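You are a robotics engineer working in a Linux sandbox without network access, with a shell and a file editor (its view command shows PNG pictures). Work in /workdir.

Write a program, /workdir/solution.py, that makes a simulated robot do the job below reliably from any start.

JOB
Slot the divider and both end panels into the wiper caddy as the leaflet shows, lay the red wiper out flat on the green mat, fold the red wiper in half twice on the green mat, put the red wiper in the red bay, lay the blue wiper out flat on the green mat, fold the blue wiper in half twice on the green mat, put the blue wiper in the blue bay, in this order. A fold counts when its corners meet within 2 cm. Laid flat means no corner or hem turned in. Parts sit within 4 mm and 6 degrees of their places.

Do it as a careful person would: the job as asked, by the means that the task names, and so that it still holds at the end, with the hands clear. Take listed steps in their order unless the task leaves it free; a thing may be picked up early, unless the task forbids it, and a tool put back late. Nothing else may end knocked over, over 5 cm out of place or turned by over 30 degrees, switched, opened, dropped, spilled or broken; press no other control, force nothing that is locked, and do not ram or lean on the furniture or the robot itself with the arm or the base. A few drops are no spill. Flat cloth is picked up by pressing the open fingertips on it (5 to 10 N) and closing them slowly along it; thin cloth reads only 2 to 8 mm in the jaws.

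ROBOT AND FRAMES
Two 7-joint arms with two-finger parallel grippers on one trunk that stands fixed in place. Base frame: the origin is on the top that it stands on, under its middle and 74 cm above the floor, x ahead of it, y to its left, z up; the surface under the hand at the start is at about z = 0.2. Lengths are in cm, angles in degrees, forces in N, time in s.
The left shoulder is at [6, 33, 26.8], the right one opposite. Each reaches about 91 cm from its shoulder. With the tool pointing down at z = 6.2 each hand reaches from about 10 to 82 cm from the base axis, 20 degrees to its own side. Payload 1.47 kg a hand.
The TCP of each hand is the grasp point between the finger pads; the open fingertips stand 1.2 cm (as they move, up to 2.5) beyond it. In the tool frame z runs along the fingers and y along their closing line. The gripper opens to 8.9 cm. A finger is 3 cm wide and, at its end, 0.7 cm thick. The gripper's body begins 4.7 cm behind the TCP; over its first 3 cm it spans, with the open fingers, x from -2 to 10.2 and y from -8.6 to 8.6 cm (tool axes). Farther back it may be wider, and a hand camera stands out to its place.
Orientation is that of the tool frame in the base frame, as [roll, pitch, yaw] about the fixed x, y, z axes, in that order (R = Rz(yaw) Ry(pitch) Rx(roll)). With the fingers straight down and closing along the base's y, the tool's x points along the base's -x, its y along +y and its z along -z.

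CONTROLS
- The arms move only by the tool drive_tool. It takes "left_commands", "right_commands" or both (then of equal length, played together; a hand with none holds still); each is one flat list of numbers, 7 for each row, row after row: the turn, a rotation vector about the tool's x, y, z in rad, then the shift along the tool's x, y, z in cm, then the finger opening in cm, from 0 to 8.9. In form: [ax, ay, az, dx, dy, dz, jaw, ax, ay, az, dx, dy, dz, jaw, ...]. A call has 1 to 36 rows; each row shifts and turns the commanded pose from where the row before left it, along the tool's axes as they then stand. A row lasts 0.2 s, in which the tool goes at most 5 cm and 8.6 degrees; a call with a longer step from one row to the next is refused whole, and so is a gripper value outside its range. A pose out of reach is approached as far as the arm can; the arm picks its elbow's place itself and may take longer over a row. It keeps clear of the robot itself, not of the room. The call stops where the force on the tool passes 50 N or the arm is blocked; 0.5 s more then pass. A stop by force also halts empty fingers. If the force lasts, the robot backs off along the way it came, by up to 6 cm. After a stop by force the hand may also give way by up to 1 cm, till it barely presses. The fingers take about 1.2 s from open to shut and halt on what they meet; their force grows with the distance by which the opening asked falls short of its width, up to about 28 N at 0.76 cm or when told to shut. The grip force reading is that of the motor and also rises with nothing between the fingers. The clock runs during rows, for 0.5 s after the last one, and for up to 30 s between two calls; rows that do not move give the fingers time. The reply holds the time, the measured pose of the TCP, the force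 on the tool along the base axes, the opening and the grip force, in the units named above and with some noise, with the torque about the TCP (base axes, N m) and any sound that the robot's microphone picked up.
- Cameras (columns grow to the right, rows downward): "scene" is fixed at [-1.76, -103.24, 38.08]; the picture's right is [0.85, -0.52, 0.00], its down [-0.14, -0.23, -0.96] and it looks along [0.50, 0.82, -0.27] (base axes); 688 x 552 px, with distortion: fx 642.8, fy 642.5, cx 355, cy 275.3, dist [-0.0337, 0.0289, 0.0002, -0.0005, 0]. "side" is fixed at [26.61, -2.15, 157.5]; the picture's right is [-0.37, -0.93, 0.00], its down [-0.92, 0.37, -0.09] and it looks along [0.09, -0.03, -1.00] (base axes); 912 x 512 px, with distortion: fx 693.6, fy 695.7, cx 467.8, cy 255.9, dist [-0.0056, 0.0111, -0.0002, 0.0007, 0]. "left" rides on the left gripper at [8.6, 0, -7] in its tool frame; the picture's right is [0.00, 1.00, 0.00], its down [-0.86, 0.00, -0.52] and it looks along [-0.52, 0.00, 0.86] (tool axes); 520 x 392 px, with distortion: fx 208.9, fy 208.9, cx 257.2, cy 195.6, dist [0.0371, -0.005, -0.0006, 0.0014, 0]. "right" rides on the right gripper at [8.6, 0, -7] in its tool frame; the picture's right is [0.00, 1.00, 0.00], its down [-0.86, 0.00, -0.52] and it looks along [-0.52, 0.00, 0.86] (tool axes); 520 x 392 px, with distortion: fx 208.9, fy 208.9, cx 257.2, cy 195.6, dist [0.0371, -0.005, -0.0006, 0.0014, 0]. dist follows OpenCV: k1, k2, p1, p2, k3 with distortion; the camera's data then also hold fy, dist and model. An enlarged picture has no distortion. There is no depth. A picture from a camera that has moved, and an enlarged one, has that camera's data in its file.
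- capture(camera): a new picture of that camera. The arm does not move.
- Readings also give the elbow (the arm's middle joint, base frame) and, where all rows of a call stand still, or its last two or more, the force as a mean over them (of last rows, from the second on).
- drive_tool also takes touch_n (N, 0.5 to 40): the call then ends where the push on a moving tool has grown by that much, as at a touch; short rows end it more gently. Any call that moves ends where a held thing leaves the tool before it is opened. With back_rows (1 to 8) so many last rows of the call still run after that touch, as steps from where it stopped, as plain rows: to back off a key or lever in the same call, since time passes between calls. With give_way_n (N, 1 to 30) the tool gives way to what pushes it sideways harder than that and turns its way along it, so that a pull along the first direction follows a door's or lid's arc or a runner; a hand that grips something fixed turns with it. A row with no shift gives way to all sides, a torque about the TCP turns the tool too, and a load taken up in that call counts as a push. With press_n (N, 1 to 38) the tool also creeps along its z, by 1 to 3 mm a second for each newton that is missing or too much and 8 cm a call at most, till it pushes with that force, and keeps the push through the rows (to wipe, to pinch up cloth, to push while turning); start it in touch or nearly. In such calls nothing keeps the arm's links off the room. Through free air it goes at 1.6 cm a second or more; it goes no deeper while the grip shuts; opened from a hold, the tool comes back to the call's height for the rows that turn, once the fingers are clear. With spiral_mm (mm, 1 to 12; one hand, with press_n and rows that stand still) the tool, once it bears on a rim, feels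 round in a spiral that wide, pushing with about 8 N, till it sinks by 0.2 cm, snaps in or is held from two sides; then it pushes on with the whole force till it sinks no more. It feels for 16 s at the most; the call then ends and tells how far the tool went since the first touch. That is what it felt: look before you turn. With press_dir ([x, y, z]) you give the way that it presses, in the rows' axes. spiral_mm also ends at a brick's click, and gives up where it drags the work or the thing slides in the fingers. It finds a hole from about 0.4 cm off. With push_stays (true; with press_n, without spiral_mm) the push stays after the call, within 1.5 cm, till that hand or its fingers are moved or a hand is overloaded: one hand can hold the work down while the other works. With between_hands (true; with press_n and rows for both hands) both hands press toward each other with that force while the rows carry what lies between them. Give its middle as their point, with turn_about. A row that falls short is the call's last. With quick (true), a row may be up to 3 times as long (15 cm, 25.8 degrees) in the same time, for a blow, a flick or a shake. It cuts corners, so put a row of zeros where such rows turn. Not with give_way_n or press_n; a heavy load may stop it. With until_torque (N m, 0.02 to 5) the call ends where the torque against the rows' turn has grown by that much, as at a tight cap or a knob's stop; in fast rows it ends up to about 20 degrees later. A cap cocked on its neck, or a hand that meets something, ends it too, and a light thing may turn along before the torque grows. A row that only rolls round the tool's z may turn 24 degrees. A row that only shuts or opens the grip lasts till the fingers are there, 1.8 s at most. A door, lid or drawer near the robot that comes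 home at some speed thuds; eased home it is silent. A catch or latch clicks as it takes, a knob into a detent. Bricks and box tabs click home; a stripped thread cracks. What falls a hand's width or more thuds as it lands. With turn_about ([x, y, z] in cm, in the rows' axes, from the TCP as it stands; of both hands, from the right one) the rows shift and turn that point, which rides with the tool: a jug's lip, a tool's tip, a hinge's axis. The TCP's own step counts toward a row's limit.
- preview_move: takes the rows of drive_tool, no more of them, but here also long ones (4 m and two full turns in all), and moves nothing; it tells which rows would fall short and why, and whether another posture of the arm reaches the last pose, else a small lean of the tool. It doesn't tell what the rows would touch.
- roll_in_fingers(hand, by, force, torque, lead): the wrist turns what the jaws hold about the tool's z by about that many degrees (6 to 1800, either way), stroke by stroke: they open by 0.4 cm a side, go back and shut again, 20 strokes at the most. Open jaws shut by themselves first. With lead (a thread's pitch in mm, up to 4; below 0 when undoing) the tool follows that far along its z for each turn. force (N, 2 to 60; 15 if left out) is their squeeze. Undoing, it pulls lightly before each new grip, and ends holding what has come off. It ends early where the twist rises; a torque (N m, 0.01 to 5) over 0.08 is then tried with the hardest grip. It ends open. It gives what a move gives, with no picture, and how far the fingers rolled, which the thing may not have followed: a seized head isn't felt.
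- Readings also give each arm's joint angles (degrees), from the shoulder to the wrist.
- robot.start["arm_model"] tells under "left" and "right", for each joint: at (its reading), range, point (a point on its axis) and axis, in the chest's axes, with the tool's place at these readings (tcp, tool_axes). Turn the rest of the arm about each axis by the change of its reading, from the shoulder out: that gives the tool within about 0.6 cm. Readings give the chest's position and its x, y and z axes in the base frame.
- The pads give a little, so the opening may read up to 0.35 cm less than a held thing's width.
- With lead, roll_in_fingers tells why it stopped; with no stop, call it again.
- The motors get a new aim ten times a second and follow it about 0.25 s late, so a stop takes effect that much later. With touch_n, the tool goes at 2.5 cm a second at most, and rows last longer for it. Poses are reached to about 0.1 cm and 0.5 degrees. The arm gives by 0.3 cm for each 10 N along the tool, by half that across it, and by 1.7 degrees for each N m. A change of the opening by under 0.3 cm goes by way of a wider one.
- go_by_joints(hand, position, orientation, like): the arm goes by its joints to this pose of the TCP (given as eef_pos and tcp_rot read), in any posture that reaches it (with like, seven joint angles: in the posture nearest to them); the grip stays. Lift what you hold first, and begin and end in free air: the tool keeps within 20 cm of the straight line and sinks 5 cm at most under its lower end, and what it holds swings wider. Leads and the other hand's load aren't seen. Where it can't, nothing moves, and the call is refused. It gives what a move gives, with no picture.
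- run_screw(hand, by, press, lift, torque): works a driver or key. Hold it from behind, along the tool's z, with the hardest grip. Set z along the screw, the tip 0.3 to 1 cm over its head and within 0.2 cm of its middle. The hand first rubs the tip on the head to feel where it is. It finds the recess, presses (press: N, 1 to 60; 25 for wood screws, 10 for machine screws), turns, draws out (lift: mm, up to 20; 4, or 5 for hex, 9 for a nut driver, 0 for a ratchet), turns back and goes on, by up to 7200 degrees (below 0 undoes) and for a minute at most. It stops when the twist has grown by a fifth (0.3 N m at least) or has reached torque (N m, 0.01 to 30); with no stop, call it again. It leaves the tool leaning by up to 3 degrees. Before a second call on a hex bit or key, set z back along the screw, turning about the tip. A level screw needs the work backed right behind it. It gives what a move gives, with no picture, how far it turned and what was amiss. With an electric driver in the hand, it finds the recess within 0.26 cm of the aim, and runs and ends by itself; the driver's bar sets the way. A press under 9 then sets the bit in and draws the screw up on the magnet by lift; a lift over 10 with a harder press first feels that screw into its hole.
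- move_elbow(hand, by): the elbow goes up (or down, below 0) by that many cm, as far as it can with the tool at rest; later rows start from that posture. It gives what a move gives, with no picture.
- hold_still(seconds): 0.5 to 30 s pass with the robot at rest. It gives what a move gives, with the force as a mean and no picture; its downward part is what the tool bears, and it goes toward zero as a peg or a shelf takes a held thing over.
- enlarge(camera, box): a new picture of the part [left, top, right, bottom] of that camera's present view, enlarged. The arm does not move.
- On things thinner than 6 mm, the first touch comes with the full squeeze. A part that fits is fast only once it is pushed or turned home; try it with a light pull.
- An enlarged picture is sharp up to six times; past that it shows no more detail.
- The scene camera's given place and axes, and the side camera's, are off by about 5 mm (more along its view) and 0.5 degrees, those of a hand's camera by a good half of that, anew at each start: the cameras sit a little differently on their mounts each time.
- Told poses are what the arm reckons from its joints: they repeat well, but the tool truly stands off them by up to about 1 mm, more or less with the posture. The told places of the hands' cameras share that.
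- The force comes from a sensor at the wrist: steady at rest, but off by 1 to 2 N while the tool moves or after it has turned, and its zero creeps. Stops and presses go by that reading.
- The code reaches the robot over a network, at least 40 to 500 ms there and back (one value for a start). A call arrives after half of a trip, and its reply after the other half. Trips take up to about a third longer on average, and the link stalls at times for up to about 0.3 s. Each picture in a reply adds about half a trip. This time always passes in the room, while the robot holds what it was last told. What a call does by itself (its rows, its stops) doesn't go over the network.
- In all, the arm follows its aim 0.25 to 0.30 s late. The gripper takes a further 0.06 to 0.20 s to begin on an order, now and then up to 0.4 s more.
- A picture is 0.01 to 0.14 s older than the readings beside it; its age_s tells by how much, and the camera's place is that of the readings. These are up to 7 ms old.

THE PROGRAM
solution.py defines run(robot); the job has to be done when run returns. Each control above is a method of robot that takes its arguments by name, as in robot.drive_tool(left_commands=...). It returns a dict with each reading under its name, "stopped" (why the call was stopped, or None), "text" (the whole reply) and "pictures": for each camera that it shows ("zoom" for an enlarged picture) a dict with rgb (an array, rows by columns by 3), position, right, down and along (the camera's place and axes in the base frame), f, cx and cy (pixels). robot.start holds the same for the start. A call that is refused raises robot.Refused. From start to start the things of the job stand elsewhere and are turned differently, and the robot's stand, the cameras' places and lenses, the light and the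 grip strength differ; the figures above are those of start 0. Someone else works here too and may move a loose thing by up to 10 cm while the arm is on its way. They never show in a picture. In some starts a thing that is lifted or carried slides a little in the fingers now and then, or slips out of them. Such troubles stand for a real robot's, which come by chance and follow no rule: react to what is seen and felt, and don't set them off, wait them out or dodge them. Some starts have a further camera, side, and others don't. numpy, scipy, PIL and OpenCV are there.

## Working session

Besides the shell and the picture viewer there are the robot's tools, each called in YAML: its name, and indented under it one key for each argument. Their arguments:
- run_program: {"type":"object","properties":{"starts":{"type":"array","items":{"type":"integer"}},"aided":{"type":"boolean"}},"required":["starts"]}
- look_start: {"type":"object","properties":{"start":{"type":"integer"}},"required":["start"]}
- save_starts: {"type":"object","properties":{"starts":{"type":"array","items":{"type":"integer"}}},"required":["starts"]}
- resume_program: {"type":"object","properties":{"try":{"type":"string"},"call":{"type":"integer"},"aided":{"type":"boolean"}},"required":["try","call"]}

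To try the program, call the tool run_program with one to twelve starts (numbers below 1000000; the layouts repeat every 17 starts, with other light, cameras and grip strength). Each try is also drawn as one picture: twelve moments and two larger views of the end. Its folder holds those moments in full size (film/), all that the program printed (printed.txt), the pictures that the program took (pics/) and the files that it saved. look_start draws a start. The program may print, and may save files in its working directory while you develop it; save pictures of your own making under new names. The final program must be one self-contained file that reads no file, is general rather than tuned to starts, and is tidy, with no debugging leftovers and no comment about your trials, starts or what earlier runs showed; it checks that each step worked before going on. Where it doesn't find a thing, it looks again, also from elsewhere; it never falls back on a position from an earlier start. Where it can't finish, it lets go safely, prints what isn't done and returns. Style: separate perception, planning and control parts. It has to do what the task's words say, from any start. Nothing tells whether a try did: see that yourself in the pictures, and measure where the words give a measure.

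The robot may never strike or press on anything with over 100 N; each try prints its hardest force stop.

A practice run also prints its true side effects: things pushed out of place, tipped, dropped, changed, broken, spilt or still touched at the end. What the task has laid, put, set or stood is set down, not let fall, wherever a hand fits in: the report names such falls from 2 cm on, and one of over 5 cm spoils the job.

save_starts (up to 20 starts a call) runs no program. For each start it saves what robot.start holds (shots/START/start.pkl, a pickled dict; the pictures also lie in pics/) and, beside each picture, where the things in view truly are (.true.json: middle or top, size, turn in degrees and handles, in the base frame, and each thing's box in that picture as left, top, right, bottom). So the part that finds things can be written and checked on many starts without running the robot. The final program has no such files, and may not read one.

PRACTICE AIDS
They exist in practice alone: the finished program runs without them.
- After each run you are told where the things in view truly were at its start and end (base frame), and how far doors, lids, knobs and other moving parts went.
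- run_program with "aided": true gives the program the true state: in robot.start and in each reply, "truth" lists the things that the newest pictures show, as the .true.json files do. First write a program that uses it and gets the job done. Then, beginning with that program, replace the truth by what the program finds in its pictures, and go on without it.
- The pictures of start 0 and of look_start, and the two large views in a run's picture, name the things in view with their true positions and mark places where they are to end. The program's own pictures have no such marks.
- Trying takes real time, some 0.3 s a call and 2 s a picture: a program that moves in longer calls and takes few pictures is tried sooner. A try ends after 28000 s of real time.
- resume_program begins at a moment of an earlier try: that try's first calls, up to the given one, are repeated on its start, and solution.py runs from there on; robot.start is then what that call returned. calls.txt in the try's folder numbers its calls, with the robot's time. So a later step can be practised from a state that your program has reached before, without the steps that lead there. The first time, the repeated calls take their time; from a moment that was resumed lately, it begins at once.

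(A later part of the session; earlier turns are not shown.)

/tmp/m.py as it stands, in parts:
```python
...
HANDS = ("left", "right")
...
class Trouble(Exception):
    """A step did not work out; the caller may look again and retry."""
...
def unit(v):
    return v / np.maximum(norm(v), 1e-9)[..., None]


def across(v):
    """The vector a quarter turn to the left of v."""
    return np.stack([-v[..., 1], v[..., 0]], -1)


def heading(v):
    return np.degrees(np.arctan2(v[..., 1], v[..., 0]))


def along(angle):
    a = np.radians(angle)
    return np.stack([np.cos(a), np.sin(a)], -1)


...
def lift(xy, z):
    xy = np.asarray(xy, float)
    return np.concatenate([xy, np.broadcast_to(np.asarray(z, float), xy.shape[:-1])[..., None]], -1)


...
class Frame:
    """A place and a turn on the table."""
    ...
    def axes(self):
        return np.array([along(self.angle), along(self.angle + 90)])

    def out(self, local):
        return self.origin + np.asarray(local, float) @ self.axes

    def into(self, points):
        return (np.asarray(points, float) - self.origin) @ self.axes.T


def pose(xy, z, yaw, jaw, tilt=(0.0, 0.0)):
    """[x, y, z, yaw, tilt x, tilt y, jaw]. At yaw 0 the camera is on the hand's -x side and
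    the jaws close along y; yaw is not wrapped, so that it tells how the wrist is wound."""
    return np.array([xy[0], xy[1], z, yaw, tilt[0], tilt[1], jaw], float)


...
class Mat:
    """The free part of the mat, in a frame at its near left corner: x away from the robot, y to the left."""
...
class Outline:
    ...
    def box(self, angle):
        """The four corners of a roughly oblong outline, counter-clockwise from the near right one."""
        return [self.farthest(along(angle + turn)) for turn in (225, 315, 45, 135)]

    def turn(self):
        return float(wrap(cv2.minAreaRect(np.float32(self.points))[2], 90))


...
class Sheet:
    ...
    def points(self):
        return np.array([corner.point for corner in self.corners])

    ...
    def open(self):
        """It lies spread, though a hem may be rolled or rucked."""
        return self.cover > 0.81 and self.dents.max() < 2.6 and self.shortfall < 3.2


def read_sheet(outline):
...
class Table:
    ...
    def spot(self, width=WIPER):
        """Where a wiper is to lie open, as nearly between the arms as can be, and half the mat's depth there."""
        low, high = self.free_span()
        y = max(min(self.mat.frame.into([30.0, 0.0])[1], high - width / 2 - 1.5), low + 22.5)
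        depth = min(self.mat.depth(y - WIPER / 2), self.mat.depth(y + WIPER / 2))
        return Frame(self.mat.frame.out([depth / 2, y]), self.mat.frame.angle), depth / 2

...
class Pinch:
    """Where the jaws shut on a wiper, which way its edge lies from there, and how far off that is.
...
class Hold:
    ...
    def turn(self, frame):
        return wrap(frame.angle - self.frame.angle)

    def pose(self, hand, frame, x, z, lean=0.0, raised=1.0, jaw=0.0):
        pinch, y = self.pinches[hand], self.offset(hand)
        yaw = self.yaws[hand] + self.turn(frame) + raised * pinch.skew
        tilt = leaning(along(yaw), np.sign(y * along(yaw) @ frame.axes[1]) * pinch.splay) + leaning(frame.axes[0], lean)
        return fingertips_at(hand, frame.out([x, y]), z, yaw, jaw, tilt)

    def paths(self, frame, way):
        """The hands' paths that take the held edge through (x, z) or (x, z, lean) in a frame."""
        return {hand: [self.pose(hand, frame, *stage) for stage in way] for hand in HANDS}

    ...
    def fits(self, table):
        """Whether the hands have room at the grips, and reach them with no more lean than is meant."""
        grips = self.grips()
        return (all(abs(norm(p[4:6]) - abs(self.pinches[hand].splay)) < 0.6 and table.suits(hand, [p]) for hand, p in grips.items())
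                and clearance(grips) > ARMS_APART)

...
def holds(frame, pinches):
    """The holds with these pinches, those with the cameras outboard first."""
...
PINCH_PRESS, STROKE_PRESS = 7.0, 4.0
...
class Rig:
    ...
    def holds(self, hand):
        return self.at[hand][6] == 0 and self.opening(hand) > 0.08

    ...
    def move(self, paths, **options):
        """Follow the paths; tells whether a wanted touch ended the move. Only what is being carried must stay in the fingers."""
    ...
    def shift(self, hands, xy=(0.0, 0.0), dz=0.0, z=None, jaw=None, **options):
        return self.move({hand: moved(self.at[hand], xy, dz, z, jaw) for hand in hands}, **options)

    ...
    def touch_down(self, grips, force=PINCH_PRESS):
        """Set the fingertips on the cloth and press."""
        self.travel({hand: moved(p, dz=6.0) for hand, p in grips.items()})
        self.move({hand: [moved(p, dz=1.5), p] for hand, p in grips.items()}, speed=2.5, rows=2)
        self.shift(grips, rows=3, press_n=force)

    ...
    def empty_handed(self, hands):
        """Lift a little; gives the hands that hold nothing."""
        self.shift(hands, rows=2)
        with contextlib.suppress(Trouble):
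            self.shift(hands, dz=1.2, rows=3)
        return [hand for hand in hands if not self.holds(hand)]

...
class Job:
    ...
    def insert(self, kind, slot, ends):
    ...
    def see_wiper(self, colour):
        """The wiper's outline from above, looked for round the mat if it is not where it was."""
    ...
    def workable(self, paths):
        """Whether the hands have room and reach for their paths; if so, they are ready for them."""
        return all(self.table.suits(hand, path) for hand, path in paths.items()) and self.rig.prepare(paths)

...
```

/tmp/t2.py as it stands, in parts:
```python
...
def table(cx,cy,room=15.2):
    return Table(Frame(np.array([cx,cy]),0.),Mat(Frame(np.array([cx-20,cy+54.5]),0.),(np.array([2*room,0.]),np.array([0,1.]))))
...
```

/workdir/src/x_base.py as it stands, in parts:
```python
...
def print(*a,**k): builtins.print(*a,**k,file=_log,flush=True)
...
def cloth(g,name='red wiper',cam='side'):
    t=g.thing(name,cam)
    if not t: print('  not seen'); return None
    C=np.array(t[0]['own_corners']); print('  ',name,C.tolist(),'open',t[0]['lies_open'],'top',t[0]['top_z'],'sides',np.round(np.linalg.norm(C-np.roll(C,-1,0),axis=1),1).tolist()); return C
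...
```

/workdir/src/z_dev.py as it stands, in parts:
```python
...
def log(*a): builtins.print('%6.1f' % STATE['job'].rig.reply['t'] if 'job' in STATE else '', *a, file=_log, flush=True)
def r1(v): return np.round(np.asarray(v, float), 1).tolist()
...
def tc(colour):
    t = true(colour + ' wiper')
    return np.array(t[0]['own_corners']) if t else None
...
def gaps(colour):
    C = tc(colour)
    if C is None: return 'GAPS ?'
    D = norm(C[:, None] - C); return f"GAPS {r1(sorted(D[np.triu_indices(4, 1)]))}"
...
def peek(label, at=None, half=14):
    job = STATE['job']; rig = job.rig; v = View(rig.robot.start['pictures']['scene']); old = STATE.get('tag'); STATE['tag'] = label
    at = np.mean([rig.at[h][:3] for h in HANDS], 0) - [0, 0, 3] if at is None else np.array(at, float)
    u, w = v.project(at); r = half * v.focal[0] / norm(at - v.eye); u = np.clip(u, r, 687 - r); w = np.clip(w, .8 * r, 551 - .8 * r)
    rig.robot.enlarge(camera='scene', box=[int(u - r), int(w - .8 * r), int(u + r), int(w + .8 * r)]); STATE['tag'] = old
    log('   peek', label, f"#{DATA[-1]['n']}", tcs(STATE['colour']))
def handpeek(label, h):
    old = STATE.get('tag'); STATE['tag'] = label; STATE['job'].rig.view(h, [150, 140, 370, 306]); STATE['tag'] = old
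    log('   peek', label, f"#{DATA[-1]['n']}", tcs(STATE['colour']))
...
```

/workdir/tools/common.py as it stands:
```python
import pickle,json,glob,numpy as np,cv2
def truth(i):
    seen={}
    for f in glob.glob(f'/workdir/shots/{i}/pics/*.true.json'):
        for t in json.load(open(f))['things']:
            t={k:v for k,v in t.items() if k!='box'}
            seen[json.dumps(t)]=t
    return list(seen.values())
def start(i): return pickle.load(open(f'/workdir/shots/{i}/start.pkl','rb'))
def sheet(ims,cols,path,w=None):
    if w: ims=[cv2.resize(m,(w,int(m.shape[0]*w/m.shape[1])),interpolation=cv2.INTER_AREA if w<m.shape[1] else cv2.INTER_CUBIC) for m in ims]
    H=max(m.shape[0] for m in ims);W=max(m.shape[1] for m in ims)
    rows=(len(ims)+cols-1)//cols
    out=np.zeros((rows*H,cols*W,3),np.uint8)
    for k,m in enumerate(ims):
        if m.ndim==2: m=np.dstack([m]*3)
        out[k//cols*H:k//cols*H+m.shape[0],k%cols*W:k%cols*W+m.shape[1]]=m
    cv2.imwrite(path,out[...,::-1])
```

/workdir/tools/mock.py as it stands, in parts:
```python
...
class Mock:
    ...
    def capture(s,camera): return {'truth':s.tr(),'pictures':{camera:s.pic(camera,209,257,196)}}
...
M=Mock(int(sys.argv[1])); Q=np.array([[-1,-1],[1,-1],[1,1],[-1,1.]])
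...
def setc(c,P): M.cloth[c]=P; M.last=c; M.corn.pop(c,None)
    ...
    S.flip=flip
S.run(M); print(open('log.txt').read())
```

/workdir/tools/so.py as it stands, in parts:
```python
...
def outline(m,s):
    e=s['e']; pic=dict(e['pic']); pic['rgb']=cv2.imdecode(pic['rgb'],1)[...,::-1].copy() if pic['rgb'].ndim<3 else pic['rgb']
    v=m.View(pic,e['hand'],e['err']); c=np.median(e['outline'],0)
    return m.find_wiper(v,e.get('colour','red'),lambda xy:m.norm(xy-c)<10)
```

```bash
cd /workdir && for r in 016 017 018 019 020 021 022; do echo "== $r: calls $(wc -l < runs/${r}_start0/calls.txt) $(tail -1 runs/${r}_start0/calls.txt) ; $(ls runs/${r}_start0 | tr '\n' ' ' | cut -c1-100)"; grep -E "\[\[" runs/${r}_start0/log.txt | sed -E "s/ +/ /g; s/, /,/g" | cut -c1-130 | tail -12; done
```

```text
== 016: calls 219 219 271.3 s capture ; calls.txt film film.png log.txt pics printed.txt solution.py 
 red wiper [[27.6,9.4,0.5],[25.2,9.0,0.3],[22.6,-17.1,0.3],[21.9,-17.1,0.4]] open 0.44 top 2.8 sides [2.4,26.2,0.7,27.1]
 red wiper [[27.7,9.4,0.5],[25.2,9.0,0.3],[26.0,-13.7,6.3],[25.0,-15.3,5.7]] open 0.37 top 8.6 sides [2.5,23.5,2.0,25.4]
 red wiper [[27.7,8.9,0.5],[25.2,9.0,0.3],[25.2,-15.2,0.3],[24.3,-17.1,0.3]] open 0.41 top 3.1 sides [2.5,24.2,2.1,26.2]
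 red wiper [[27.6,8.8,0.5],[25.2,9.0,0.3],[26.5,-14.3,7.6],[25.5,-16.1,6.2]] open 0.35 top 9.4 sides [2.4,24.5,2.5,25.6]
 red wiper [[27.6,8.8,0.5],[25.2,9.0,0.3],[27.2,-15.9,0.3],[25.3,-16.9,0.3]] open 0.4 top 3.4 sides [2.4,25.0,2.1,25.8]
 red wiper [[27.6,8.8,0.5],[25.2,9.0,0.3],[26.1,-14.2,6.1],[25.9,-16.2,3.9]] open 0.35 top 9.2 sides [2.4,23.9,3.0,25.3]
 red wiper [[27.6,8.8,0.5],[25.2,9.0,0.3],[25.7,-17.1,0.8],[25.5,-17.1,0.3]] open 0.39 top 3.4 sides [2.4,26.1,0.5,26.0]
 red wiper [[27.6,8.7,0.6],[25.1,8.9,0.3],[28.0,-13.9,6.8],[27.3,-15.7,6.0]] open 0.33 top 9.9 sides [2.5,23.9,2.1,25.0]
 red wiper [[27.6,8.7,0.6],[25.1,8.9,0.3],[26.2,-17.2,0.4],[26.1,-17.3,0.3]] open 0.39 top 3.4 sides [2.5,26.1,0.2,26.0]
== 017: calls 184 184 263.8 s capture ; calls.txt film film.png log.txt pics printed.txt solution.py 
 red wiper [[24.7,12.0,1.3],[49.7,9.7,1.5],[50.2,-16.7,0.3],[22.8,-14.6,0.5]] open 0.93 top 3.3 sides [25.1,26.4,27.5,26.7]
 red wiper [[24.7,12.4,1.2],[49.7,9.7,1.5],[50.2,-16.7,0.3],[22.8,-14.7,0.4]] open 0.93 top 3.3 sides [25.1,26.4,27.5,27.2]
 red wiper [[24.7,12.6,0.6],[49.7,9.7,1.5],[50.2,-16.7,0.3],[22.8,-14.7,0.4]] open 0.93 top 3.3 sides [25.2,26.4,27.5,27.4]
 red wiper [[24.7,12.4,1.1],[49.7,9.7,1.5],[50.2,-16.7,0.3],[22.8,-14.7,0.4]] open 0.93 top 3.3 sides [25.1,26.4,27.5,27.2]
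 red wiper [[45.9,11.8,4.7],[49.9,7.6,3.0],[47.4,-17.4,2.9],[44.1,-15.4,3.7]] open 0.15 top 16.3 sides [6.0,25.1,3.9,27.3]
 red wiper [[40.1,11.8,0.3],[43.0,9.4,1.3],[42.0,-17.8,0.3],[40.3,-15.8,0.3]] open 0.52 top 2.4 sides [3.9,27.2,2.6,27.6]
 red wiper [[40.1,11.8,0.3],[43.0,9.5,1.2],[41.7,-17.5,0.3],[40.0,-15.9,0.3]] open 0.54 top 2.5 sides [3.8,27.0,2.3,27.7]
 red wiper [[39.0,11.3,0.3],[41.9,8.2,1.6],[39.6,-15.5,0.4],[38.6,-15.3,0.3]] open 0.45 top 5.5 sides [4.4,23.8,1.0,26.6]
 red wiper [[33.6,-4.7,3.1],[37.0,0.7,5.7],[39.0,-2.2,6.9],[34.7,-4.0,5.3]] open 0.12 top 22.6 sides [6.9,3.7,4.9,2.6]
 red wiper [[32.8,4.4,0.3],[38.8,2.9,1.1],[41.9,0.1,0.4],[35.6,1.9,0.5]] open 0.33 top 2.9 sides [6.2,4.2,6.6,3.8]
== 018: calls 192 192 271.2 s capture ; calls.txt film film.png log.txt pics printed.txt solution.py 
 red wiper [[24.7,12.0,1.3],[49.7,9.7,1.5],[50.2,-16.7,0.3],[22.8,-14.6,0.5]] open 0.93 top 3.3 sides [25.1,26.4,27.5,26.7]
 red wiper [[24.7,12.0,1.3],[51.0,9.6,1.4],[50.4,-16.4,0.3],[22.8,-14.6,0.5]] open 0.96 top 1.6 sides [26.4,26.0,27.7,26.7]
 red wiper [[24.1,12.6,1.0],[51.0,9.6,1.4],[50.3,-16.3,0.3],[22.8,-14.5,0.5]] open 0.97 top 1.6 sides [27.1,25.9,27.6,27.1]
 red wiper [[45.9,11.2,2.9],[49.2,9.0,3.1],[47.6,-17.7,4.5],[45.6,-15.9,2.0]] open 0.09 top 16.7 sides [4.0,26.8,3.7,27.1]
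 red wiper [[42.8,11.7,0.3],[42.8,9.7,1.5],[41.4,-17.6,0.4],[44.2,-15.9,0.3]] open 0.52 top 2.2 sides [2.3,27.4,3.3,27.6]
 red wiper [[42.9,11.7,0.3],[42.8,9.7,1.5],[41.5,-17.6,0.4],[44.2,-15.9,0.3]] open 0.53 top 1.6 sides [2.3,27.4,3.2,27.6]
 red wiper [[32.8,5.9,0.3],[38.3,8.5,3.8],[39.5,6.2,3.1],[30.9,0.2,0.3]] open 0.13 top 17.5 sides [7.0,2.7,10.9,6.0]
 red wiper [[32.4,6.3,0.3],[39.3,1.0,1.4],[40.6,0.8,0.3],[30.8,0.2,0.3]] open 0.28 top 3.3 sides [8.8,1.7,9.8,6.3]
 red wiper [[32.4,6.3,0.3],[39.3,1.1,1.1],[40.6,0.8,0.3],[30.9,0.2,0.3]] open 0.3 top 3.5 sides [8.7,1.6,9.7,6.3]
 red wiper [[29.8,-2.4,3.7],[38.6,-5.9,10.5],[40.1,-8.4,8.4],[27.1,-7.2,2.7]] open 0.12 top 23.4 sides [11.7,3.6,14.2,5.6]
 red wiper [[32.7,-31.9,6.5],[38.9,-36.9,2.8],[38.1,-36.0,0.7],[29.1,-32.1,5.2]] open 0.29 top 6.5 sides [8.8,2.4,10.8,3.8]
 red wiper [[32.8,-32.0,6.1],[38.9,-36.8,2.9],[38.1,-36.0,0.7],[28.9,-32.1,5.1]] open 0.29 top 6.1 sides [8.4,2.5,10.9,4.0]
== 019: calls 204 204 291.2 s capture ; calls.txt film film.png log.txt pics printed.txt solution.py 
 red wiper [[24.1,12.6,1.0],[51.0,9.6,1.4],[50.3,-16.3,0.3],[22.8,-14.5,0.5]] open 0.97 top 1.6 sides [27.1,25.9,27.6,27.1]
 red wiper [[21.8,8.7,1.0],[48.1,9.8,1.6],[49.6,-17.1,0.3],[25.5,-17.9,0.4]] open 0.94 top 2.9 sides [26.3,27.0,24.1,26.9]
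 red wiper [[25.8,-22.4,0.9],[36.2,-7.4,1.2],[29.1,-31.3,2.6],[45.8,-23.9,8.6]] open 0.45 top 11.0 sides [18.3,25.0,19.2,21.5]
 red wiper [[26.2,-21.5,0.9],[32.5,-7.7,0.9],[26.1,-31.1,1.1],[28.7,-35.1,0.7]] open 0.3 top 7.3 sides [15.2,24.3,4.8,13.8]
 red wiper [[26.2,-21.5,0.5],[32.4,-7.7,0.9],[26.1,-30.7,0.8],[27.6,-34.7,0.7]] open 0.3 top 7.5 sides [15.1,23.8,4.3,13.3]
 red wiper [[28.8,-17.1,0.3],[34.2,-6.6,1.7],[25.7,-25.0,0.5],[28.2,-34.4,2.4]] open 0.35 top 7.8 sides [11.9,20.3,9.9,17.4]
 red wiper [[39.1,8.4,1.1],[40.7,-5.9,11.8],[41.2,7.1,2.9],[39.9,-4.0,0.3]] open 0.25 top 13.9 sides [17.9,15.8,11.5,12.5]
 red wiper [[39.8,6.0,0.4],[53.8,1.0,2.3],[43.7,6.0,2.0],[39.9,-4.2,0.3]] open 0.23 top 6.9 sides [15.0,11.3,11.0,10.2]
 red wiper [[39.8,6.1,0.4],[54.9,1.5,0.3],[43.7,6.0,2.0],[39.9,-4.2,0.3]] open 0.25 top 5.3 sides [15.8,12.2,11.0,10.3]
 red wiper [[29.0,-29.0,5.3],[36.9,-24.8,1.9],[31.4,-27.3,0.7],[25.2,-28.1,0.3]] open 0.18 top 12.3 sides [9.6,6.2,6.3,6.3]
 red wiper [[29.1,-41.5,1.8],[39.1,-35.9,1.7],[32.1,-36.2,0.8],[25.4,-36.1,0.8]] open 0.24 top 7.7 sides [11.5,7.1,6.7,6.6]
 red wiper [[29.0,-41.6,2.0],[39.1,-36.0,1.5],[32.1,-36.4,0.8],[25.4,-36.2,0.9]] open 0.26 top 7.6 sides [11.6,7.0,6.7,6.6]
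== 020: calls 171 171 228.6 s drive_tool ; calls.txt film film.png log.txt pics printed.txt solution.py 
 red wiper [[24.1,12.6,1.0],[51.0,9.6,1.4],[50.3,-16.3,0.3],[22.8,-14.5,0.5]] open 0.97 top 1.6 sides [27.1,25.9,27.6,27.1]
 red wiper [[19.8,5.7,26.2],[22.6,4.4,4.1],[20.6,-22.0,3.7],[20.2,-21.9,26.0]] open 0.1 top 28.6 sides [22.3,26.5,22.3,27.6]
 red wiper [[45.5,5.8,8.7],[27.4,5.2,0.3],[27.4,-21.8,0.4],[45.7,-21.6,8.8]] open 0.73 top 11.0 sides [20.0,27.0,20.1,27.4]
 red wiper [[27.6,5.5,0.5],[27.3,5.4,0.3],[27.4,-21.8,0.3],[27.8,-21.9,0.4]] open 0.46 top 2.1 sides [0.4,27.2,0.4,27.4]
 red wiper [[27.5,5.7,0.4],[27.3,5.4,0.3],[27.4,-21.8,0.3],[26.3,-21.6,0.4]] open 0.5 top 2.5 sides [0.4,27.2,1.1,27.3]
== 021: calls 221 221 284.2 s capture ; calls.txt film film.png log.txt pics printed.txt solution.py 
 red wiper [[24.1,12.6,1.0],[51.0,9.6,1.4],[50.3,-16.3,0.3],[22.8,-14.5,0.5]] open 0.97 top 1.6 sides [27.1,25.9,27.6,27.1]
 red wiper [[20.2,6.0,26.1],[23.8,4.8,4.1],[21.6,-21.6,3.4],[20.3,-21.7,25.9]] open 0.11 top 28.5 sides [22.3,26.5,22.5,27.7]
 red wiper [[45.7,6.0,9.0],[27.1,5.7,0.3],[26.7,-21.2,0.4],[45.8,-21.7,8.8]] open 0.73 top 11.3 sides [20.5,26.9,20.9,27.7]
 red wiper [[29.7,6.1,0.6],[27.1,5.8,0.3],[26.7,-21.2,0.4],[29.2,-21.5,0.4]] open 0.49 top 2.0 sides [2.6,27.0,2.5,27.6]
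 red wiper [[27.3,6.1,0.7],[27.1,5.9,0.3],[26.7,-21.2,0.3],[26.6,-21.4,0.5]] open 0.49 top 1.5 sides [0.5,27.1,0.3,27.5]
 red wiper [[28.6,12.1,29.8],[39.3,13.1,18.3],[37.5,11.4,0.3],[28.3,11.9,2.7]] open 0.09 top 29.8 sides [15.7,18.2,9.5,27.1]
 red wiper [[28.9,-12.1,12.8],[40.8,-5.0,4.4],[39.8,12.2,0.3],[28.3,8.1,0.4]] open 0.47 top 12.8 sides [16.2,17.7,12.2,23.7]
 red wiper [[34.2,8.8,3.5],[44.9,3.4,0.9],[39.9,12.2,0.3],[28.2,8.0,0.4]] open 0.26 top 4.1 sides [12.3,10.1,12.4,6.8]
 red wiper [[34.4,10.7,0.3],[44.8,3.3,1.0],[39.9,12.2,0.3],[28.2,8.0,0.4]] open 0.29 top 3.5 sides [12.8,10.2,12.4,6.8]
 red wiper [[27.1,-24.9,0.3],[38.2,-31.5,6.0],[32.2,-25.6,0.3],[23.2,-30.3,0.4]] open 0.19 top 10.0 sides [14.1,10.2,10.2,6.7]
 red wiper [[27.0,-34.5,0.7],[38.2,-44.1,1.1],[32.4,-35.4,0.7],[23.9,-38.8,3.0]] open 0.27 top 4.4 sides [14.8,10.5,9.4,5.8]
 red wiper [[27.0,-34.4,0.7],[38.2,-44.1,1.2],[32.4,-35.4,0.7],[23.9,-38.9,3.1]] open 0.29 top 3.5 sides [14.8,10.5,9.5,6.0]
== 022: calls 234 234 323.3 s capture ; calls.txt film film.png log.txt pics printed.txt solution.py 
 red wiper [[27.3,6.1,0.7],[27.1,5.9,0.3],[26.7,-21.2,0.3],[26.6,-21.4,0.5]] open 0.49 top 1.5 sides [0.5,27.1,0.3,27.5]
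 red wiper [[27.2,5.8,0.8],[27.1,5.8,0.3],[26.2,-18.5,0.3],[26.6,-15.8,5.1]] open 0.46 top 6.7 sides [0.5,24.3,5.5,22.0]
 red wiper [[27.2,5.8,0.8],[27.1,5.8,0.3],[26.4,-18.8,0.3],[26.7,-19.5,0.3]] open 0.47 top 2.4 sides [0.5,24.6,0.8,25.3]
 red wiper [[27.8,12.2,28.0],[27.0,13.0,26.2],[28.0,11.3,3.7],[29.9,11.6,3.5]] open 0.09 top 29.3 sides [2.1,22.6,1.9,24.6]
 red wiper [[28.2,-12.9,10.8],[27.4,-12.1,9.0],[28.6,5.9,0.5],[28.7,5.6,0.3]] open 0.36 top 12.2 sides [2.1,19.9,0.4,21.3]
 red wiper [[29.2,1.3,2.5],[28.4,2.1,0.7],[28.7,6.0,0.6],[28.7,5.6,0.3]] open 0.25 top 3.8 sides [2.1,3.9,0.5,4.9]
 red wiper [[28.4,4.2,1.6],[28.2,5.8,0.5],[28.7,6.1,0.5],[28.7,5.6,0.3]] open 0.26 top 2.7 sides [2.0,0.6,0.5,1.9]
 red wiper [[26.7,-28.7,1.8],[26.9,-28.9,0.3],[25.7,-29.8,0.9],[26.0,-29.4,0.5]] open 0.15 top 10.5 sides [1.5,1.6,0.6,1.6]
 red wiper [[26.6,-36.9,1.2],[26.8,-35.8,0.7],[25.1,-37.4,0.9],[25.6,-36.9,0.8]] open 0.22 top 4.6 sides [1.2,2.3,0.7,1.1]
 red wiper [[26.7,-36.9,1.2],[26.8,-35.7,0.7],[25.1,-37.3,0.9],[25.6,-36.9,0.8]] open 0.26 top 3.8 sides [1.3,2.3,0.6,1.2]
```

```bash
cd /workdir && for f in runs/02[5-9]_*/log.txt runs/03[12]_*/log.txt; do grep -m1 -HE "see_wiper.*fault 0\.[0-6]" $f | sed -E 's/runs.//; s/.log.txt//; s/ +/ /g; s/, /,/g' | cut -c1-150; done | sort -t' ' -k2 -n | head -12; head -5 runs/032_start13/calls.txt; sed -n 1,12p exp/p1.py | cut -c1-200
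```

```text
032_start13: 388.8 see_wiper #24 l cover 1.010 fault 0.5 dent [0.3,0.4,0.5,0.1] ruck [0.0,0.01,0.0,0.0] size [27.5,27.4] mat 0.98
032_start3: 438.5 see_wiper #26 r cover 1.003 fault 0.3 dent [0.2,0.2,0.2,0.2] ruck [0.0,0.01,0.0,0.0] size [27.5,27.6] mat 1.00
032_start14: 442.2 see_wiper #28 r cover 0.998 fault 0.4 dent [0.4,0.3,0.2,0.4] ruck [0.01,0.0,0.0,0.01] size [27.4,27.5] mat 0.98
032_start11: 455.4 see_wiper #28 r cover 1.014 fault 0.4 dent [0.4,0.4,0.2,0.2] ruck [0.0,0.0,0.01,0.0] size [27.6,27.5] mat 1.00
032_start10: 462.4 see_wiper #25 r cover 1.010 fault 0.3 dent [0.3,0.3,0.3,0.2] ruck [0.01,0.01,0.0,0.01] size [27.7,27.5] mat 1.00
032_start16: 478.8 see_wiper #25 l cover 0.999 fault 0.6 dent [0.2,0.1,0.6,0.3] ruck [0.0,0.01,0.02,0.0] size [27.6,27.8] mat 1.00
031_start1: 555.3 see_wiper #32 r cover 0.999 fault 0.6 dent [0.2,0.2,0.6,0.2] ruck [0.0,0.0,0.01,0.0] size [27.3,27.3] mat 0.92
031_start3: 556.7 see_wiper #44 r cover 1.004 fault 0.4 dent [0.3,0.2,0.2,0.1] ruck [0.0,0.02,0.0,0.0] size [27.4,27.4] mat 1.00
031_start13: 614.6 see_wiper #39 r cover 0.997 fault 0.6 dent [0.3,0.2,0.4,0.2] ruck [0.0,0.0,0.0,0.01] size [27.5,27.1] mat 1.00
031_start10: 660.4 see_wiper #45 r cover 1.018 fault 0.3 dent [0.3,0.3,0.2,0.3] ruck [0.0,0.01,0.0,0.0] size [27.7,27.8] mat 1.00
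031_start8: 661.7 see_wiper #42 l cover 0.997 fault 0.5 dent [0.5,0.2,0.2,0.4] ruck [0.01,0.0,0.0,0.02] size [27.3,27.4] mat 1.00
031_start2: 752.0 see_wiper #51 r cover 1.003 fault 0.6 dent [0.4,0.2,0.6,0.5] ruck [0.0,0.0,0.01,0.0] size [27.3,27.4] mat 1.00
1 1.1 s drive_tool
2 2.8 s go_by_joints
3 4.7 s drive_tool
4 4.8 s capture
5 5.1 s preview_move
def experiment(job):
    STATE['inhand'] = True
    job.survey(); job.assemble()
```

```bash
cd /workdir && for r in 008 009 010 011 012 013 014 015 016 017 018 019 020 021 022; do d=runs/${r}_start0; echo "$r sol $(stat -c %y exp/e$((10#$r-6)).py 2>/dev/null | cut -c12-19) done $(stat -c %y $d/film.png | cut -c12-19) end $(tail -1 $d/calls.txt | cut -d' ' -f1-2) first $(head -1 $d/log.txt | cut -c1-40)"; done; grep -E "survey|look_over" runs/032_start13/log.txt | tail -2 | cut -c1-300; grep -m1 survey runs/032_start13/log.txt; awk '$2>385 && $2<396' runs/032_start13/calls.txt | tr '\n' ';'; sed -n 1,40p src/b_view.py
```

```text
008 sol 06:17:19 done 00:00:00 end 130 169.2 first    red wiper [[37.0, 22.9, 0.1], [40.3, 
009 sol 06:20:23 done 00:00:00 end 217 299.4 first    red wiper [[37.0, 22.9, 0.1], [40.3, 
010 sol 06:25:05 done 00:00:00 end 127 166.8 first    red wiper [[37.0, 22.9, 0.1], [40.3, 
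011 sol 06:33:15 done 00:00:00 end 162 216.7 first    red wiper [[24.7, 12.0, 1.3], [49.7, 
012 sol 06:53:05 done 00:00:00 end 202 282.4 first    red wiper [[24.7, 12.0, 1.3], [49.7, 
013 sol 06:42:10 done 00:00:00 end 183 225.8 first    red wiper [[24.7, 12.0, 1.3], [49.7, 
014 sol 06:56:56 done 00:00:00 end 174 232.6 first    red wiper [[24.7, 12.0, 1.3], [49.7, 
015 sol 07:02:28 done 00:00:00 end 219 255.7 first    red wiper [[27.6, 9.4, 0.5], [25.2, 9
016 sol 07:14:05 done 00:00:00 end 219 271.3 first    red wiper [[27.6, 9.4, 0.5], [25.2, 9
017 sol 07:23:10 done 00:00:00 end 184 263.8 first    red wiper [[24.7, 12.0, 1.3], [49.7, 
018 sol 08:12:59 done 00:00:00 end 192 271.2 first    red wiper [[24.7, 12.0, 1.3], [49.7, 
019 sol 08:19:08 done 00:00:00 end 204 291.2 first    red wiper [[24.1, 12.6, 1.0], [51.0, 
020 sol 08:25:54 done 00:00:00 end 171 228.6 first    red wiper [[24.1, 12.6, 1.0], [51.0, 
021 sol 08:49:29 done 00:00:00 end 221 284.2 first    red wiper [[24.1, 12.6, 1.0], [51.0, 
022 sol 09:16:20 done 00:00:00 end 234 323.3 first    red wiper [[27.3, 6.1, 0.7], [27.1, 5
 144.7   look_over_mat [21.3, 13.7] 0.1 room 15.7 spot [37.1, -1.5] [('divider', 0.65, [37.4, -2.5])]
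 180.1   look_over_mat [21.5, 13.5] 0.1 room 15.6 spot [37.1, -1.7] [('divider', 0.34, [22.4, 6.0]), ('divider', 0.33, [22.5, -27.8])]
  36.2   survey [41.63, -40.91] 0.15 {'left': [-0.01, -0.11, -0.76, -0.04, 0.1, 0.21], 'right': [0.29, -0.01, 0.1, -0.45, -0.12, -0.27]}
201 385.1 s drive_tool;202 385.2 s preview_move;203 387.9 s drive_tool;204 388.8 s drive_tool;205 388.9 s capture;206 389.1 s enlarge;207 389.4 s preview_move;208 390.5 s drive_tool;209 393.7 s go_by_joints;210 393.8 s preview_move;

# ---------------------------------------------------------------- perception: pictures

class View:
    """One picture with its camera, corrected by the camera's mounting error."""

    def __init__(self, picture, hand=None, error=None):
        self.picture, self.hand = picture, hand
        self.rgb = np.asarray(picture["rgb"], np.float32)
        self.focal = np.array([picture["f"], picture.get("fy", picture["f"])], float)
        self.centre = np.array([picture["cx"], picture["cy"]], float)
        self.lens = np.array(picture.get("dist", [0.0] * 5), float)
        self.correct(np.zeros(6) if error is None else error)

    def correct(self, error):
        told = np.array([self.picture[k] for k in ("right", "down", "along")], float)
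        told = Rotation.from_matrix(told).as_matrix()
        self.axes = Rotation.from_rotvec(error[3:], degrees=True).as_matrix() @ told
        self.eye = np.array(self.picture["position"], float) + error[:3] @ told

    def project(self, points):
        c = (points - self.eye) @ self.axes.T
        depth = np.maximum(c[..., 2], 1e-3)
        x, y = np.clip(c[..., 0] / depth, -1.8, 1.8), np.clip(c[..., 1] / depth, -1.8, 1.8)
        k1, k2, p1, p2, k3 = self.lens
        r = x * x + y * y
        gain = 1 + r * (k1 + r * (k2 + r * k3))
        bent = np.stack([x * gain + 2 * p1 * x * y + p2 * (r + 2 * x * x),
                         y * gain + p1 * (r + 2 * y * y) + 2 * p2 * x * y], -1)
        return bent * self.focal + self.centre

    def rays(self, pixels):
        """Pixels as directions in the camera's own axes, at depth 1."""
        matrix = np.array([[self.focal[0], 0, self.centre[0]], [0, self.focal[1], self.centre[1]], [0, 0, 1]])
        flat = cv2.undistortPoints(np.asarray(pixels, float).reshape(-1, 1, 2), matrix, self.lens)
        return lift(flat.reshape(-1, 2), 1.0)

    def hit(self, rays, z):
        d = rays @ self.axes
```

```bash
cd /workdir && cat > tools/mk.sh <<'E'
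cd /workdir; cat src/[a-h]_*.py src/z_dev.py $(for e in "$@"; do echo exp/$e.py; done) > solution.py; cat src/[a-h]_*.py > /tmp/m.py; python -c "
import ast,sys; ast.parse(open('solution.py').read()); sys.path.insert(0,'/tmp'); import m; print('ok')"; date
E
cat > exp/r13.py <<'E'
_run0 = run
def run(robot):
    robot.start.setdefault('pictures', {})
    if 'scene' not in robot.start['pictures']:
        for c in ('scene', 'left', 'right'): robot.start['pictures'][c] = robot.capture(camera=c)['pictures'][c]
    _run0(robot)
def _steps(job):
    job.table.caddy = Frame(np.array([41.63, -40.91]), 0.15); job.table.mat = Mat(Frame(np.array([21.5, 13.5]), 0.1), (np.array([31.2, -15.0]), np.array([0.0, 1.0])))
    job.rig.errors.update(left=np.array([-0.01, -0.11, -0.76, -0.04, 0.1, 0.21]), right=np.array([0.29, -0.01, 0.1, -0.45, -0.12, -0.27]))
    job.table.sighted['red'] = job.table.spot()[0].origin; STATE.update(colour='red', stage=0)
    yield 'experiment', lambda: experiment(job)
Job.steps = _steps
def rel(label, frame):
    C = tc(STATE['colour']); log('RES', label, C is not None and r1(np.c_[frame.into(C[:, :2]), C[:, 2]]), gaps(STATE['colour']))
E
cat > exp/m1.py <<'E'
def mid_holds(a, b, widths, insets, splays):
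    u = unit(b - a); frame = Frame((a + b) / 2, float(heading(u)) - 90); found = []
    for order in (HANDS, HANDS[::-1]):
        P = [Pinch(p + i * w, frame.axes[0], wd, 0.0, s) for p, w, wd, i, s in zip((a, b), (u, -u), widths, insets, splays)]
        found += holds(frame, dict(zip(order, P)))[:2]
    return found
LAY = ((2.0, 14.6), (5.0, 13.2), (10.0, 9.0), (14.0, 5.0), (15.5, 3.4))
def mid_fold(job, options, label, hang=17.0, lay=LAY):
    rig = job.rig
    for hold, frame in options:
        up = {h: [hold.pose(h, hold.frame, 0.0, z) for z in (7.0, hang)] + [hold.pose(h, frame, 0.0, hang)] for h in HANDS}
        down, grips = hold.paths(frame, lay), hold.grips()
        if hold.fits(job.table) and job.workable({h: [grips[h], *up[h], *down[h]] for h in HANDS}): break
    else: raise Trouble('no reach')
    h0 = next(iter(hold.pinches)); rel(label + ' before', hold.frame); log('  hands', {h: (r1(hold.frame.into(p.place)), p.splay) for h, p in hold.pinches.items()})
    rig.touch_down(grips); handpeek('touch', h0)
    rig.shift(grips, dz=-0.01, jaw=0.0, rows=9, press_n=PINCH_PRESS); rig.empty_handed(grips); handpeek('pinched', h0); rel(label + ' pinched', hold.frame)
    rig.move({h: w[:2] for h, w in up.items()}, speed=1.5); rig.move({h: w[2:] for h, w in up.items()}, speed=2.0, turn=5.0); rig.shift(HANDS, rows=2)
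    peek('hang', lift(frame.origin, 9.0), 15); rel(label + ' hang', frame)
    rig.move(down, speed=1.2); handpeek('down', h0); rel(label + ' down', frame)
    rig.move({h: hold.pose(h, frame, lay[-1][0] + 1.0, lay[-1][1], jaw=3.0) for h in HANDS}, rows=5); rig.shift(HANDS, dz=7.0)
    job.table.sighted[STATE['colour']] = frame.out([10.0, 0.0]); peek('free', lift(frame.out([10.0, 0.0]), 1.0), 13); rel(label + ' free', frame)
    return frame
def m_first(job, sheet, off=0.45, width=4.0):
    STATE['stage'] = 1; c = sheet.points; spot, _ = job.table.spot(); d = -off * along(sheet.frame.angle)
    H = mid_holds((c[0] + c[1]) / 2 + d, (c[2] + c[3]) / 2 + d, (width, width), (1.9, 1.9), (0, 0))
    return mid_fold(job, [(h, Frame(spot.out([-10.0, 0]), spot.angle)) for h in H], 'F1')
def m_second(job, outline, creaseward, width=4.6, insets=(1.8, 1.9), splays=(12, 12)):
    STATE['stage'] = 2; c = np.array([k.point for k in outline.box(outline.turn())]); mids = sorted([(c[0] + c[3]) / 2, (c[1] + c[2]) / 2], key=lambda p: p @ creaseward)
    u = unit(mids[1] - mids[0]); near = outline.points[np.abs((outline.points - mids[0]) @ across(u)) < 2.5]; t = (near - mids[0]) @ u
    a, b = mids[0] + np.median(t[t < 6]) * u, mids[0] + np.median(t[t > 6]) * u
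    H = mid_holds(a, b, (width, width), insets, splays); spot, _ = job.table.spot()
    return mid_fold(job, [(h, Frame(h.frame.out([-9.0 * s, 0]), h.frame.angle + 90 - 90 * s)) if s > 0 else (h, None) for h in H for s in (1,)], 'F2')
def experiment(job):
    frame = m_first(job, read_sheet(job.see_wiper('red')))
    frame = m_second(job, job.see_wiper('red'), along(frame.angle)); job.see_wiper('red')
E
sh tools/mk.sh r13 m1; python - <<'E'
s=open('/workdir/tools/mock.py').read()
s=s.replace("S.run(M);","""if hasattr(S,'experiment'):
    M.cloth['red']=np.array([37.1,-1.7])+Q*13.75; M.last='red'
if hasattr(S,'mid_fold'):
    _g=S.mid_fold
    def mid_fold(job,*a,**k):
        f=_g(job,*a,**k); w=13.75 if S.STATE['stage']==1 else 6.9; setc(S.STATE['colour'],f.out(Q*[6.9,w]+[10,0])); return f
    S.mid_fold=mid_fold
S.run(M);""")
open('/workdir/tools/mock.py','w').write(s)
E
python tools/mock.py 13 | grep -vE "peek|TRUE" | cut -c1-170 | head -30
```

```text
ok
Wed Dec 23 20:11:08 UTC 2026
   5.6   see_wiper #2 l cover 1.041 fault 0.4 dent [0.1, 0.1, 0.0, 0.1] ruck [0.0, 0.01, 0.0, 0.0] size [28.0, 28.1] mat 1.00
   6.6       joints l [0.0, 0.0, 0.0, 0.0, 0.0, 0.0, 126.9] 4.0s
  10.6       joints r [0.0, 0.0, 0.0, 0.0, 0.0, 0.0, 122.0] 4.0s
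  14.6 RES F1 before [[-13.1, -13.7, 0.3], [14.4, -13.7, 0.5], [14.5, 13.8, 0.7], [-13.0, 13.8, 0.9]] GAPS [27.5, 27.5, 27.5, 27.5, 38.9, 38.9]
  14.6   hands {'right': ([0.0, -12.1], 0), 'left': ([0.0, 12.1], 0)}
  24.8   empty_handed r ok 0.22; l ok 0.22;
  24.8 RES F1 pinched [[-13.1, -13.7, 0.3], [14.4, -13.7, 0.5], [14.5, 13.8, 0.7], [-13.0, 13.8, 0.9]] GAPS [27.5, 27.5, 27.5, 27.5, 38.9, 38.9]
  29.8 RES F1 hang [[-3.8, -13.7, 0.3], [23.7, -13.8, 0.5], [23.7, 13.7, 0.7], [-3.8, 13.8, 0.9]] GAPS [27.5, 27.5, 27.5, 27.5, 38.9, 38.9]
  34.2 RES F1 down [[-3.8, -13.7, 0.3], [23.7, -13.8, 0.5], [23.7, 13.7, 0.7], [-3.8, 13.8, 0.9]] GAPS [27.5, 27.5, 27.5, 27.5, 38.9, 38.9]
  36.8 RES F1 free [[-3.8, -13.7, 0.3], [23.7, -13.8, 0.5], [23.7, 13.7, 0.7], [-3.8, 13.8, 0.9]] GAPS [27.5, 27.5, 27.5, 27.5, 38.9, 38.9]
  43.2   see_wiper #9 r cover 0.501 fault 11.0 dent [0.1, 0.1, 0.1, 0.1] ruck [0.0, 0.0, 0.01, 0.0] size [13.8, 27.4] mat 1.00
  44.2       joints l [0.0, 0.0, 0.0, 0.0, 0.0, 0.0, -125.6] 4.0s
  48.2       joints r [0.0, 0.0, 0.0, 0.0, 0.0, 0.0, 40.7] 4.0s
  52.2 RES F2 before [[13.5, -6.3, 0.3], [13.5, 7.5, 0.5], [-14.0, 7.4, 0.7], [-14.0, -6.4, 0.9]] GAPS [13.8, 13.8, 27.5, 27.5, 30.8, 30.8]
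  52.2   hands {'left': ([-0.0, -5.1], 12), 'right': ([0.0, 5.0], 12)}
  64.8   empty_handed l ok 0.22; r ok 0.22;
  64.8 RES F2 pinched [[13.5, -6.3, 0.3], [13.5, 7.5, 0.5], [-14.0, 7.4, 0.7], [-14.0, -6.4, 0.9]] GAPS [13.8, 13.8, 27.5, 27.5, 30.8, 30.8]
  69.8 RES F2 hang [[22.5, -6.3, 0.3], [22.5, 7.5, 0.5], [-5.0, 7.4, 0.7], [-5.0, -6.4, 0.9]] GAPS [13.8, 13.8, 27.5, 27.5, 30.8, 30.8]
  74.2 RES F2 down [[22.5, -6.3, 0.3], [22.5, 7.5, 0.5], [-5.0, 7.4, 0.7], [-5.0, -6.4, 0.9]] GAPS [13.8, 13.8, 27.5, 27.5, 30.8, 30.8]
  76.8 RES F2 free [[22.5, -6.3, 0.3], [22.5, 7.5, 0.5], [-5.0, 7.4, 0.7], [-5.0, -6.4, 0.9]] GAPS [13.8, 13.8, 27.5, 27.5, 30.8, 30.8]
  83.6   see_wiper #16 r cover 0.251 fault 16.5 dent [0.0, 0.1, 0.1, 0.1] ruck [0.0, 0.0, 0.0, 0.0] size [13.8, 13.8] mat 1.00
  83.6 > let_go
  87.0 end; real 1
```

resume_program:
  try: "032_start13"
  call: 206
  aided: true

```text
start 13: the program ran to its end; ended at 491 s after 62 calls; force stops 1, the hardest at 50 N; side effects: none; picture: runs/033_start13/film.png
truly, at the start (base frame, cm): caddy end panel middle [15.7, -15.3, 4.3], turned -69.0 degrees; caddy divider middle [30.0, -14.8, 2.7], turned -59.0 degrees; caddy end panel middle [43.6, -18.2, 4.5], turned -58.0 degrees; red wiper middle [23.5, 27.7, 1.9], its own corners [[31.8, 20.2, 0.1], [28.6, 28.7, 0.1], [21.9, 35.6, 0.2], [25.2, 19.2, 0.4]], 21% lying open; green mat top [47.3, -19.0, 0.2], turned 90.0 degrees; red bay top [32.6, -41.0, 0.6], turned 90.0 degrees; blue wiper middle [51.0, 30.5, 1.6], its own corners [[53.9, 23.8, 0.1], [52.4, 30.8, 0.1], [49.4, 43.8, 0.1], [48.9, 27.7, 5.7]], 22% lying open; blue bay top [50.4, -41.0, 0.6], turned 90.0 degrees; wiper caddy middle [41.5, -41.0, 3.0], turned -90.0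 degrees; wiper caddy leaflet middle [62.8, -8.8, 13.5], turned -89.0 degrees; red hose plug middle [32.2, -58.6, 0.8], turned 0.0 degrees
truly, at the end (base frame, cm): caddy end panel middle [41.4, -60.7, 4.3], turned -70.0 degrees; caddy divider middle [29.7, -63.0, 2.4], turned -56.0 degrees; caddy end panel middle [24.4, -67.2, 1.0], turned -49.0 degrees; red wiper middle [37.2, -2.1, 0.9], its own corners [[30.5, 4.0, 0.3], [33.5, 3.0, 0.3], [33.1, 3.7, 0.3], [30.6, 3.4, 2.8]], 27% lying open; green mat top [47.3, -19.0, 0.2], turned 90.0 degrees; red bay top [32.6, -41.0, 0.6], turned 90.0 degrees; blue wiper middle [51.0, 30.5, 1.6], its own corners [[53.9, 23.8, 0.1], [52.4, 30.8, 0.1], [49.4, 43.8, 0.1], [48.9, 27.7, 5.7]], 22% lying open; blue bay top [50.4, -41.0, 0.6], turned 90.0 degrees; red hose plug middle [33.8, -58.4, 0.8], turned 6.0 degrees; blue hose plug middle [36.6, -64.1, 0.8], turned 0.0 degrees; red hose plug middle [21.8, -59.3, 0.8], turned -150.0 degrees; blue hose plug middle [26.3, -64.5, 0.8], turned -152.0 degrees; wiper caddy middle [41.5, -41.0, 3.0], turned -90.0 degrees; yellow hose plug middle [40.2, -70.6, 0.8], turned 0.0 degrees
```

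```bash
cd /workdir; cat > tools/res.sh <<'E'
grep -E "RES|empty_h|hands|TROUBLE|Error|File|see_wiper|stroke |NOTE|  ! " runs/$1_start*/log.txt | sed -E "s/ +/ /g; s/, /,/g; s/'//g" | cut -c1-${W:-175}
E
sh tools/res.sh 033; python tools/dv.py 4 480 /workdir/runs/033_start13:3-16
```

```text
 392.0 see_wiper #2 l cover 1.010 fault 0.5 dent [0.2,0.3,0.5,0.1] ruck [0.0,0.01,0.0,0.0] size [27.5,27.4] mat 0.98
 395.9 RES F1 before [[-13.3,-14.1,0.5],[14.3,-13.7,0.4],[14.3,13.4,0.3],[-12.9,13.7,1.1]] GAPS [27.1,27.2,27.5,27.8,38.6,38.9]
 395.9 hands {right: ([0.0,-11.8],0),left: ([-0.0,11.8],0)}
 413.6 empty_handed r ok 0.24; l ok 0.24;
 413.6 RES F1 pinched [[-10.9,-14.5,0.4],[12.4,-13.8,0.3],[12.1,13.7,0.3],[-11.8,13.3,0.9]] GAPS [23.3,23.9,27.5,27.8,36.4,36.4]
 419.0 RES F1 hang [[-1.2,-14.2,2.0],[-0.8,-13.7,1.8],[-0.2,13.6,2.3],[-1.0,13.5,1.8]] GAPS [0.7,0.9,27.2,27.3,27.7,27.8]
 423.8 RES F1 down [[3.2,-14.2,0.6],[2.8,-13.8,0.3],[3.4,13.8,0.4],[3.2,13.5,1.5]] GAPS [0.6,1.2,27.3,27.6,27.7,28.0]
 426.8 RES F1 free [[3.2,-14.2,0.7],[2.8,-13.8,0.3],[3.4,13.8,0.4],[3.1,13.5,1.4]] GAPS [0.7,1.1,27.3,27.6,27.7,28.0]
 434.0 see_wiper #9 r cover 0.507 fault 10.9 dent [0.1,0.2,0.2,0.4] ruck [0.02,0.0,0.01,0.0] size [13.7,28.0] mat 1.00
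 445.6 RES F2 before [[14.1,-6.5,0.7],[13.7,-6.9,0.3],[-13.9,-6.0,0.4],[-13.6,-6.3,1.4]] GAPS [0.7,1.1,27.3,27.6,27.7,28.0]
 445.6 hands {left: ([-0.0,-5.0],12),right: ([0.0,4.9],12)}
 466.2 empty_handed l ok 0.24; r ok 0.32;
 466.2 RES F2 pinched [[12.2,-6.6,0.6],[13.6,-5.7,0.5],[-13.4,-4.8,0.5],[-11.2,-6.5,1.0]] GAPS [1.7,2.8,23.4,24.8,25.6,27.0]
 471.6 RES F2 hang [[2.2,-6.4,2.0],[4.4,-3.1,0.3],[3.7,-3.4,0.3],[-1.9,-5.9,2.2]] GAPS [0.8,3.7,4.1,4.3,6.4,7.1]
 476.3 RES F2 down [[3.2,-6.1,0.3],[4.4,-3.1,0.3],[3.6,-3.4,0.3],[3.7,-6.1,2.8]] GAPS [0.9,2.5,2.7,3.2,3.7,4.0]
 479.4 RES F2 free [[3.2,-6.1,0.3],[4.3,-3.1,0.3],[3.6,-3.5,0.3],[3.8,-6.0,2.8]] GAPS [0.8,2.6,2.6,3.2,3.5,3.8]
 486.9 see_wiper #16 r cover 0.271 fault 16.0 dent [0.3,0.4,1.6,0.3] ruck [0.0,0.02,0.11,0.03] size [13.8,13.5] mat 1.00
14
```

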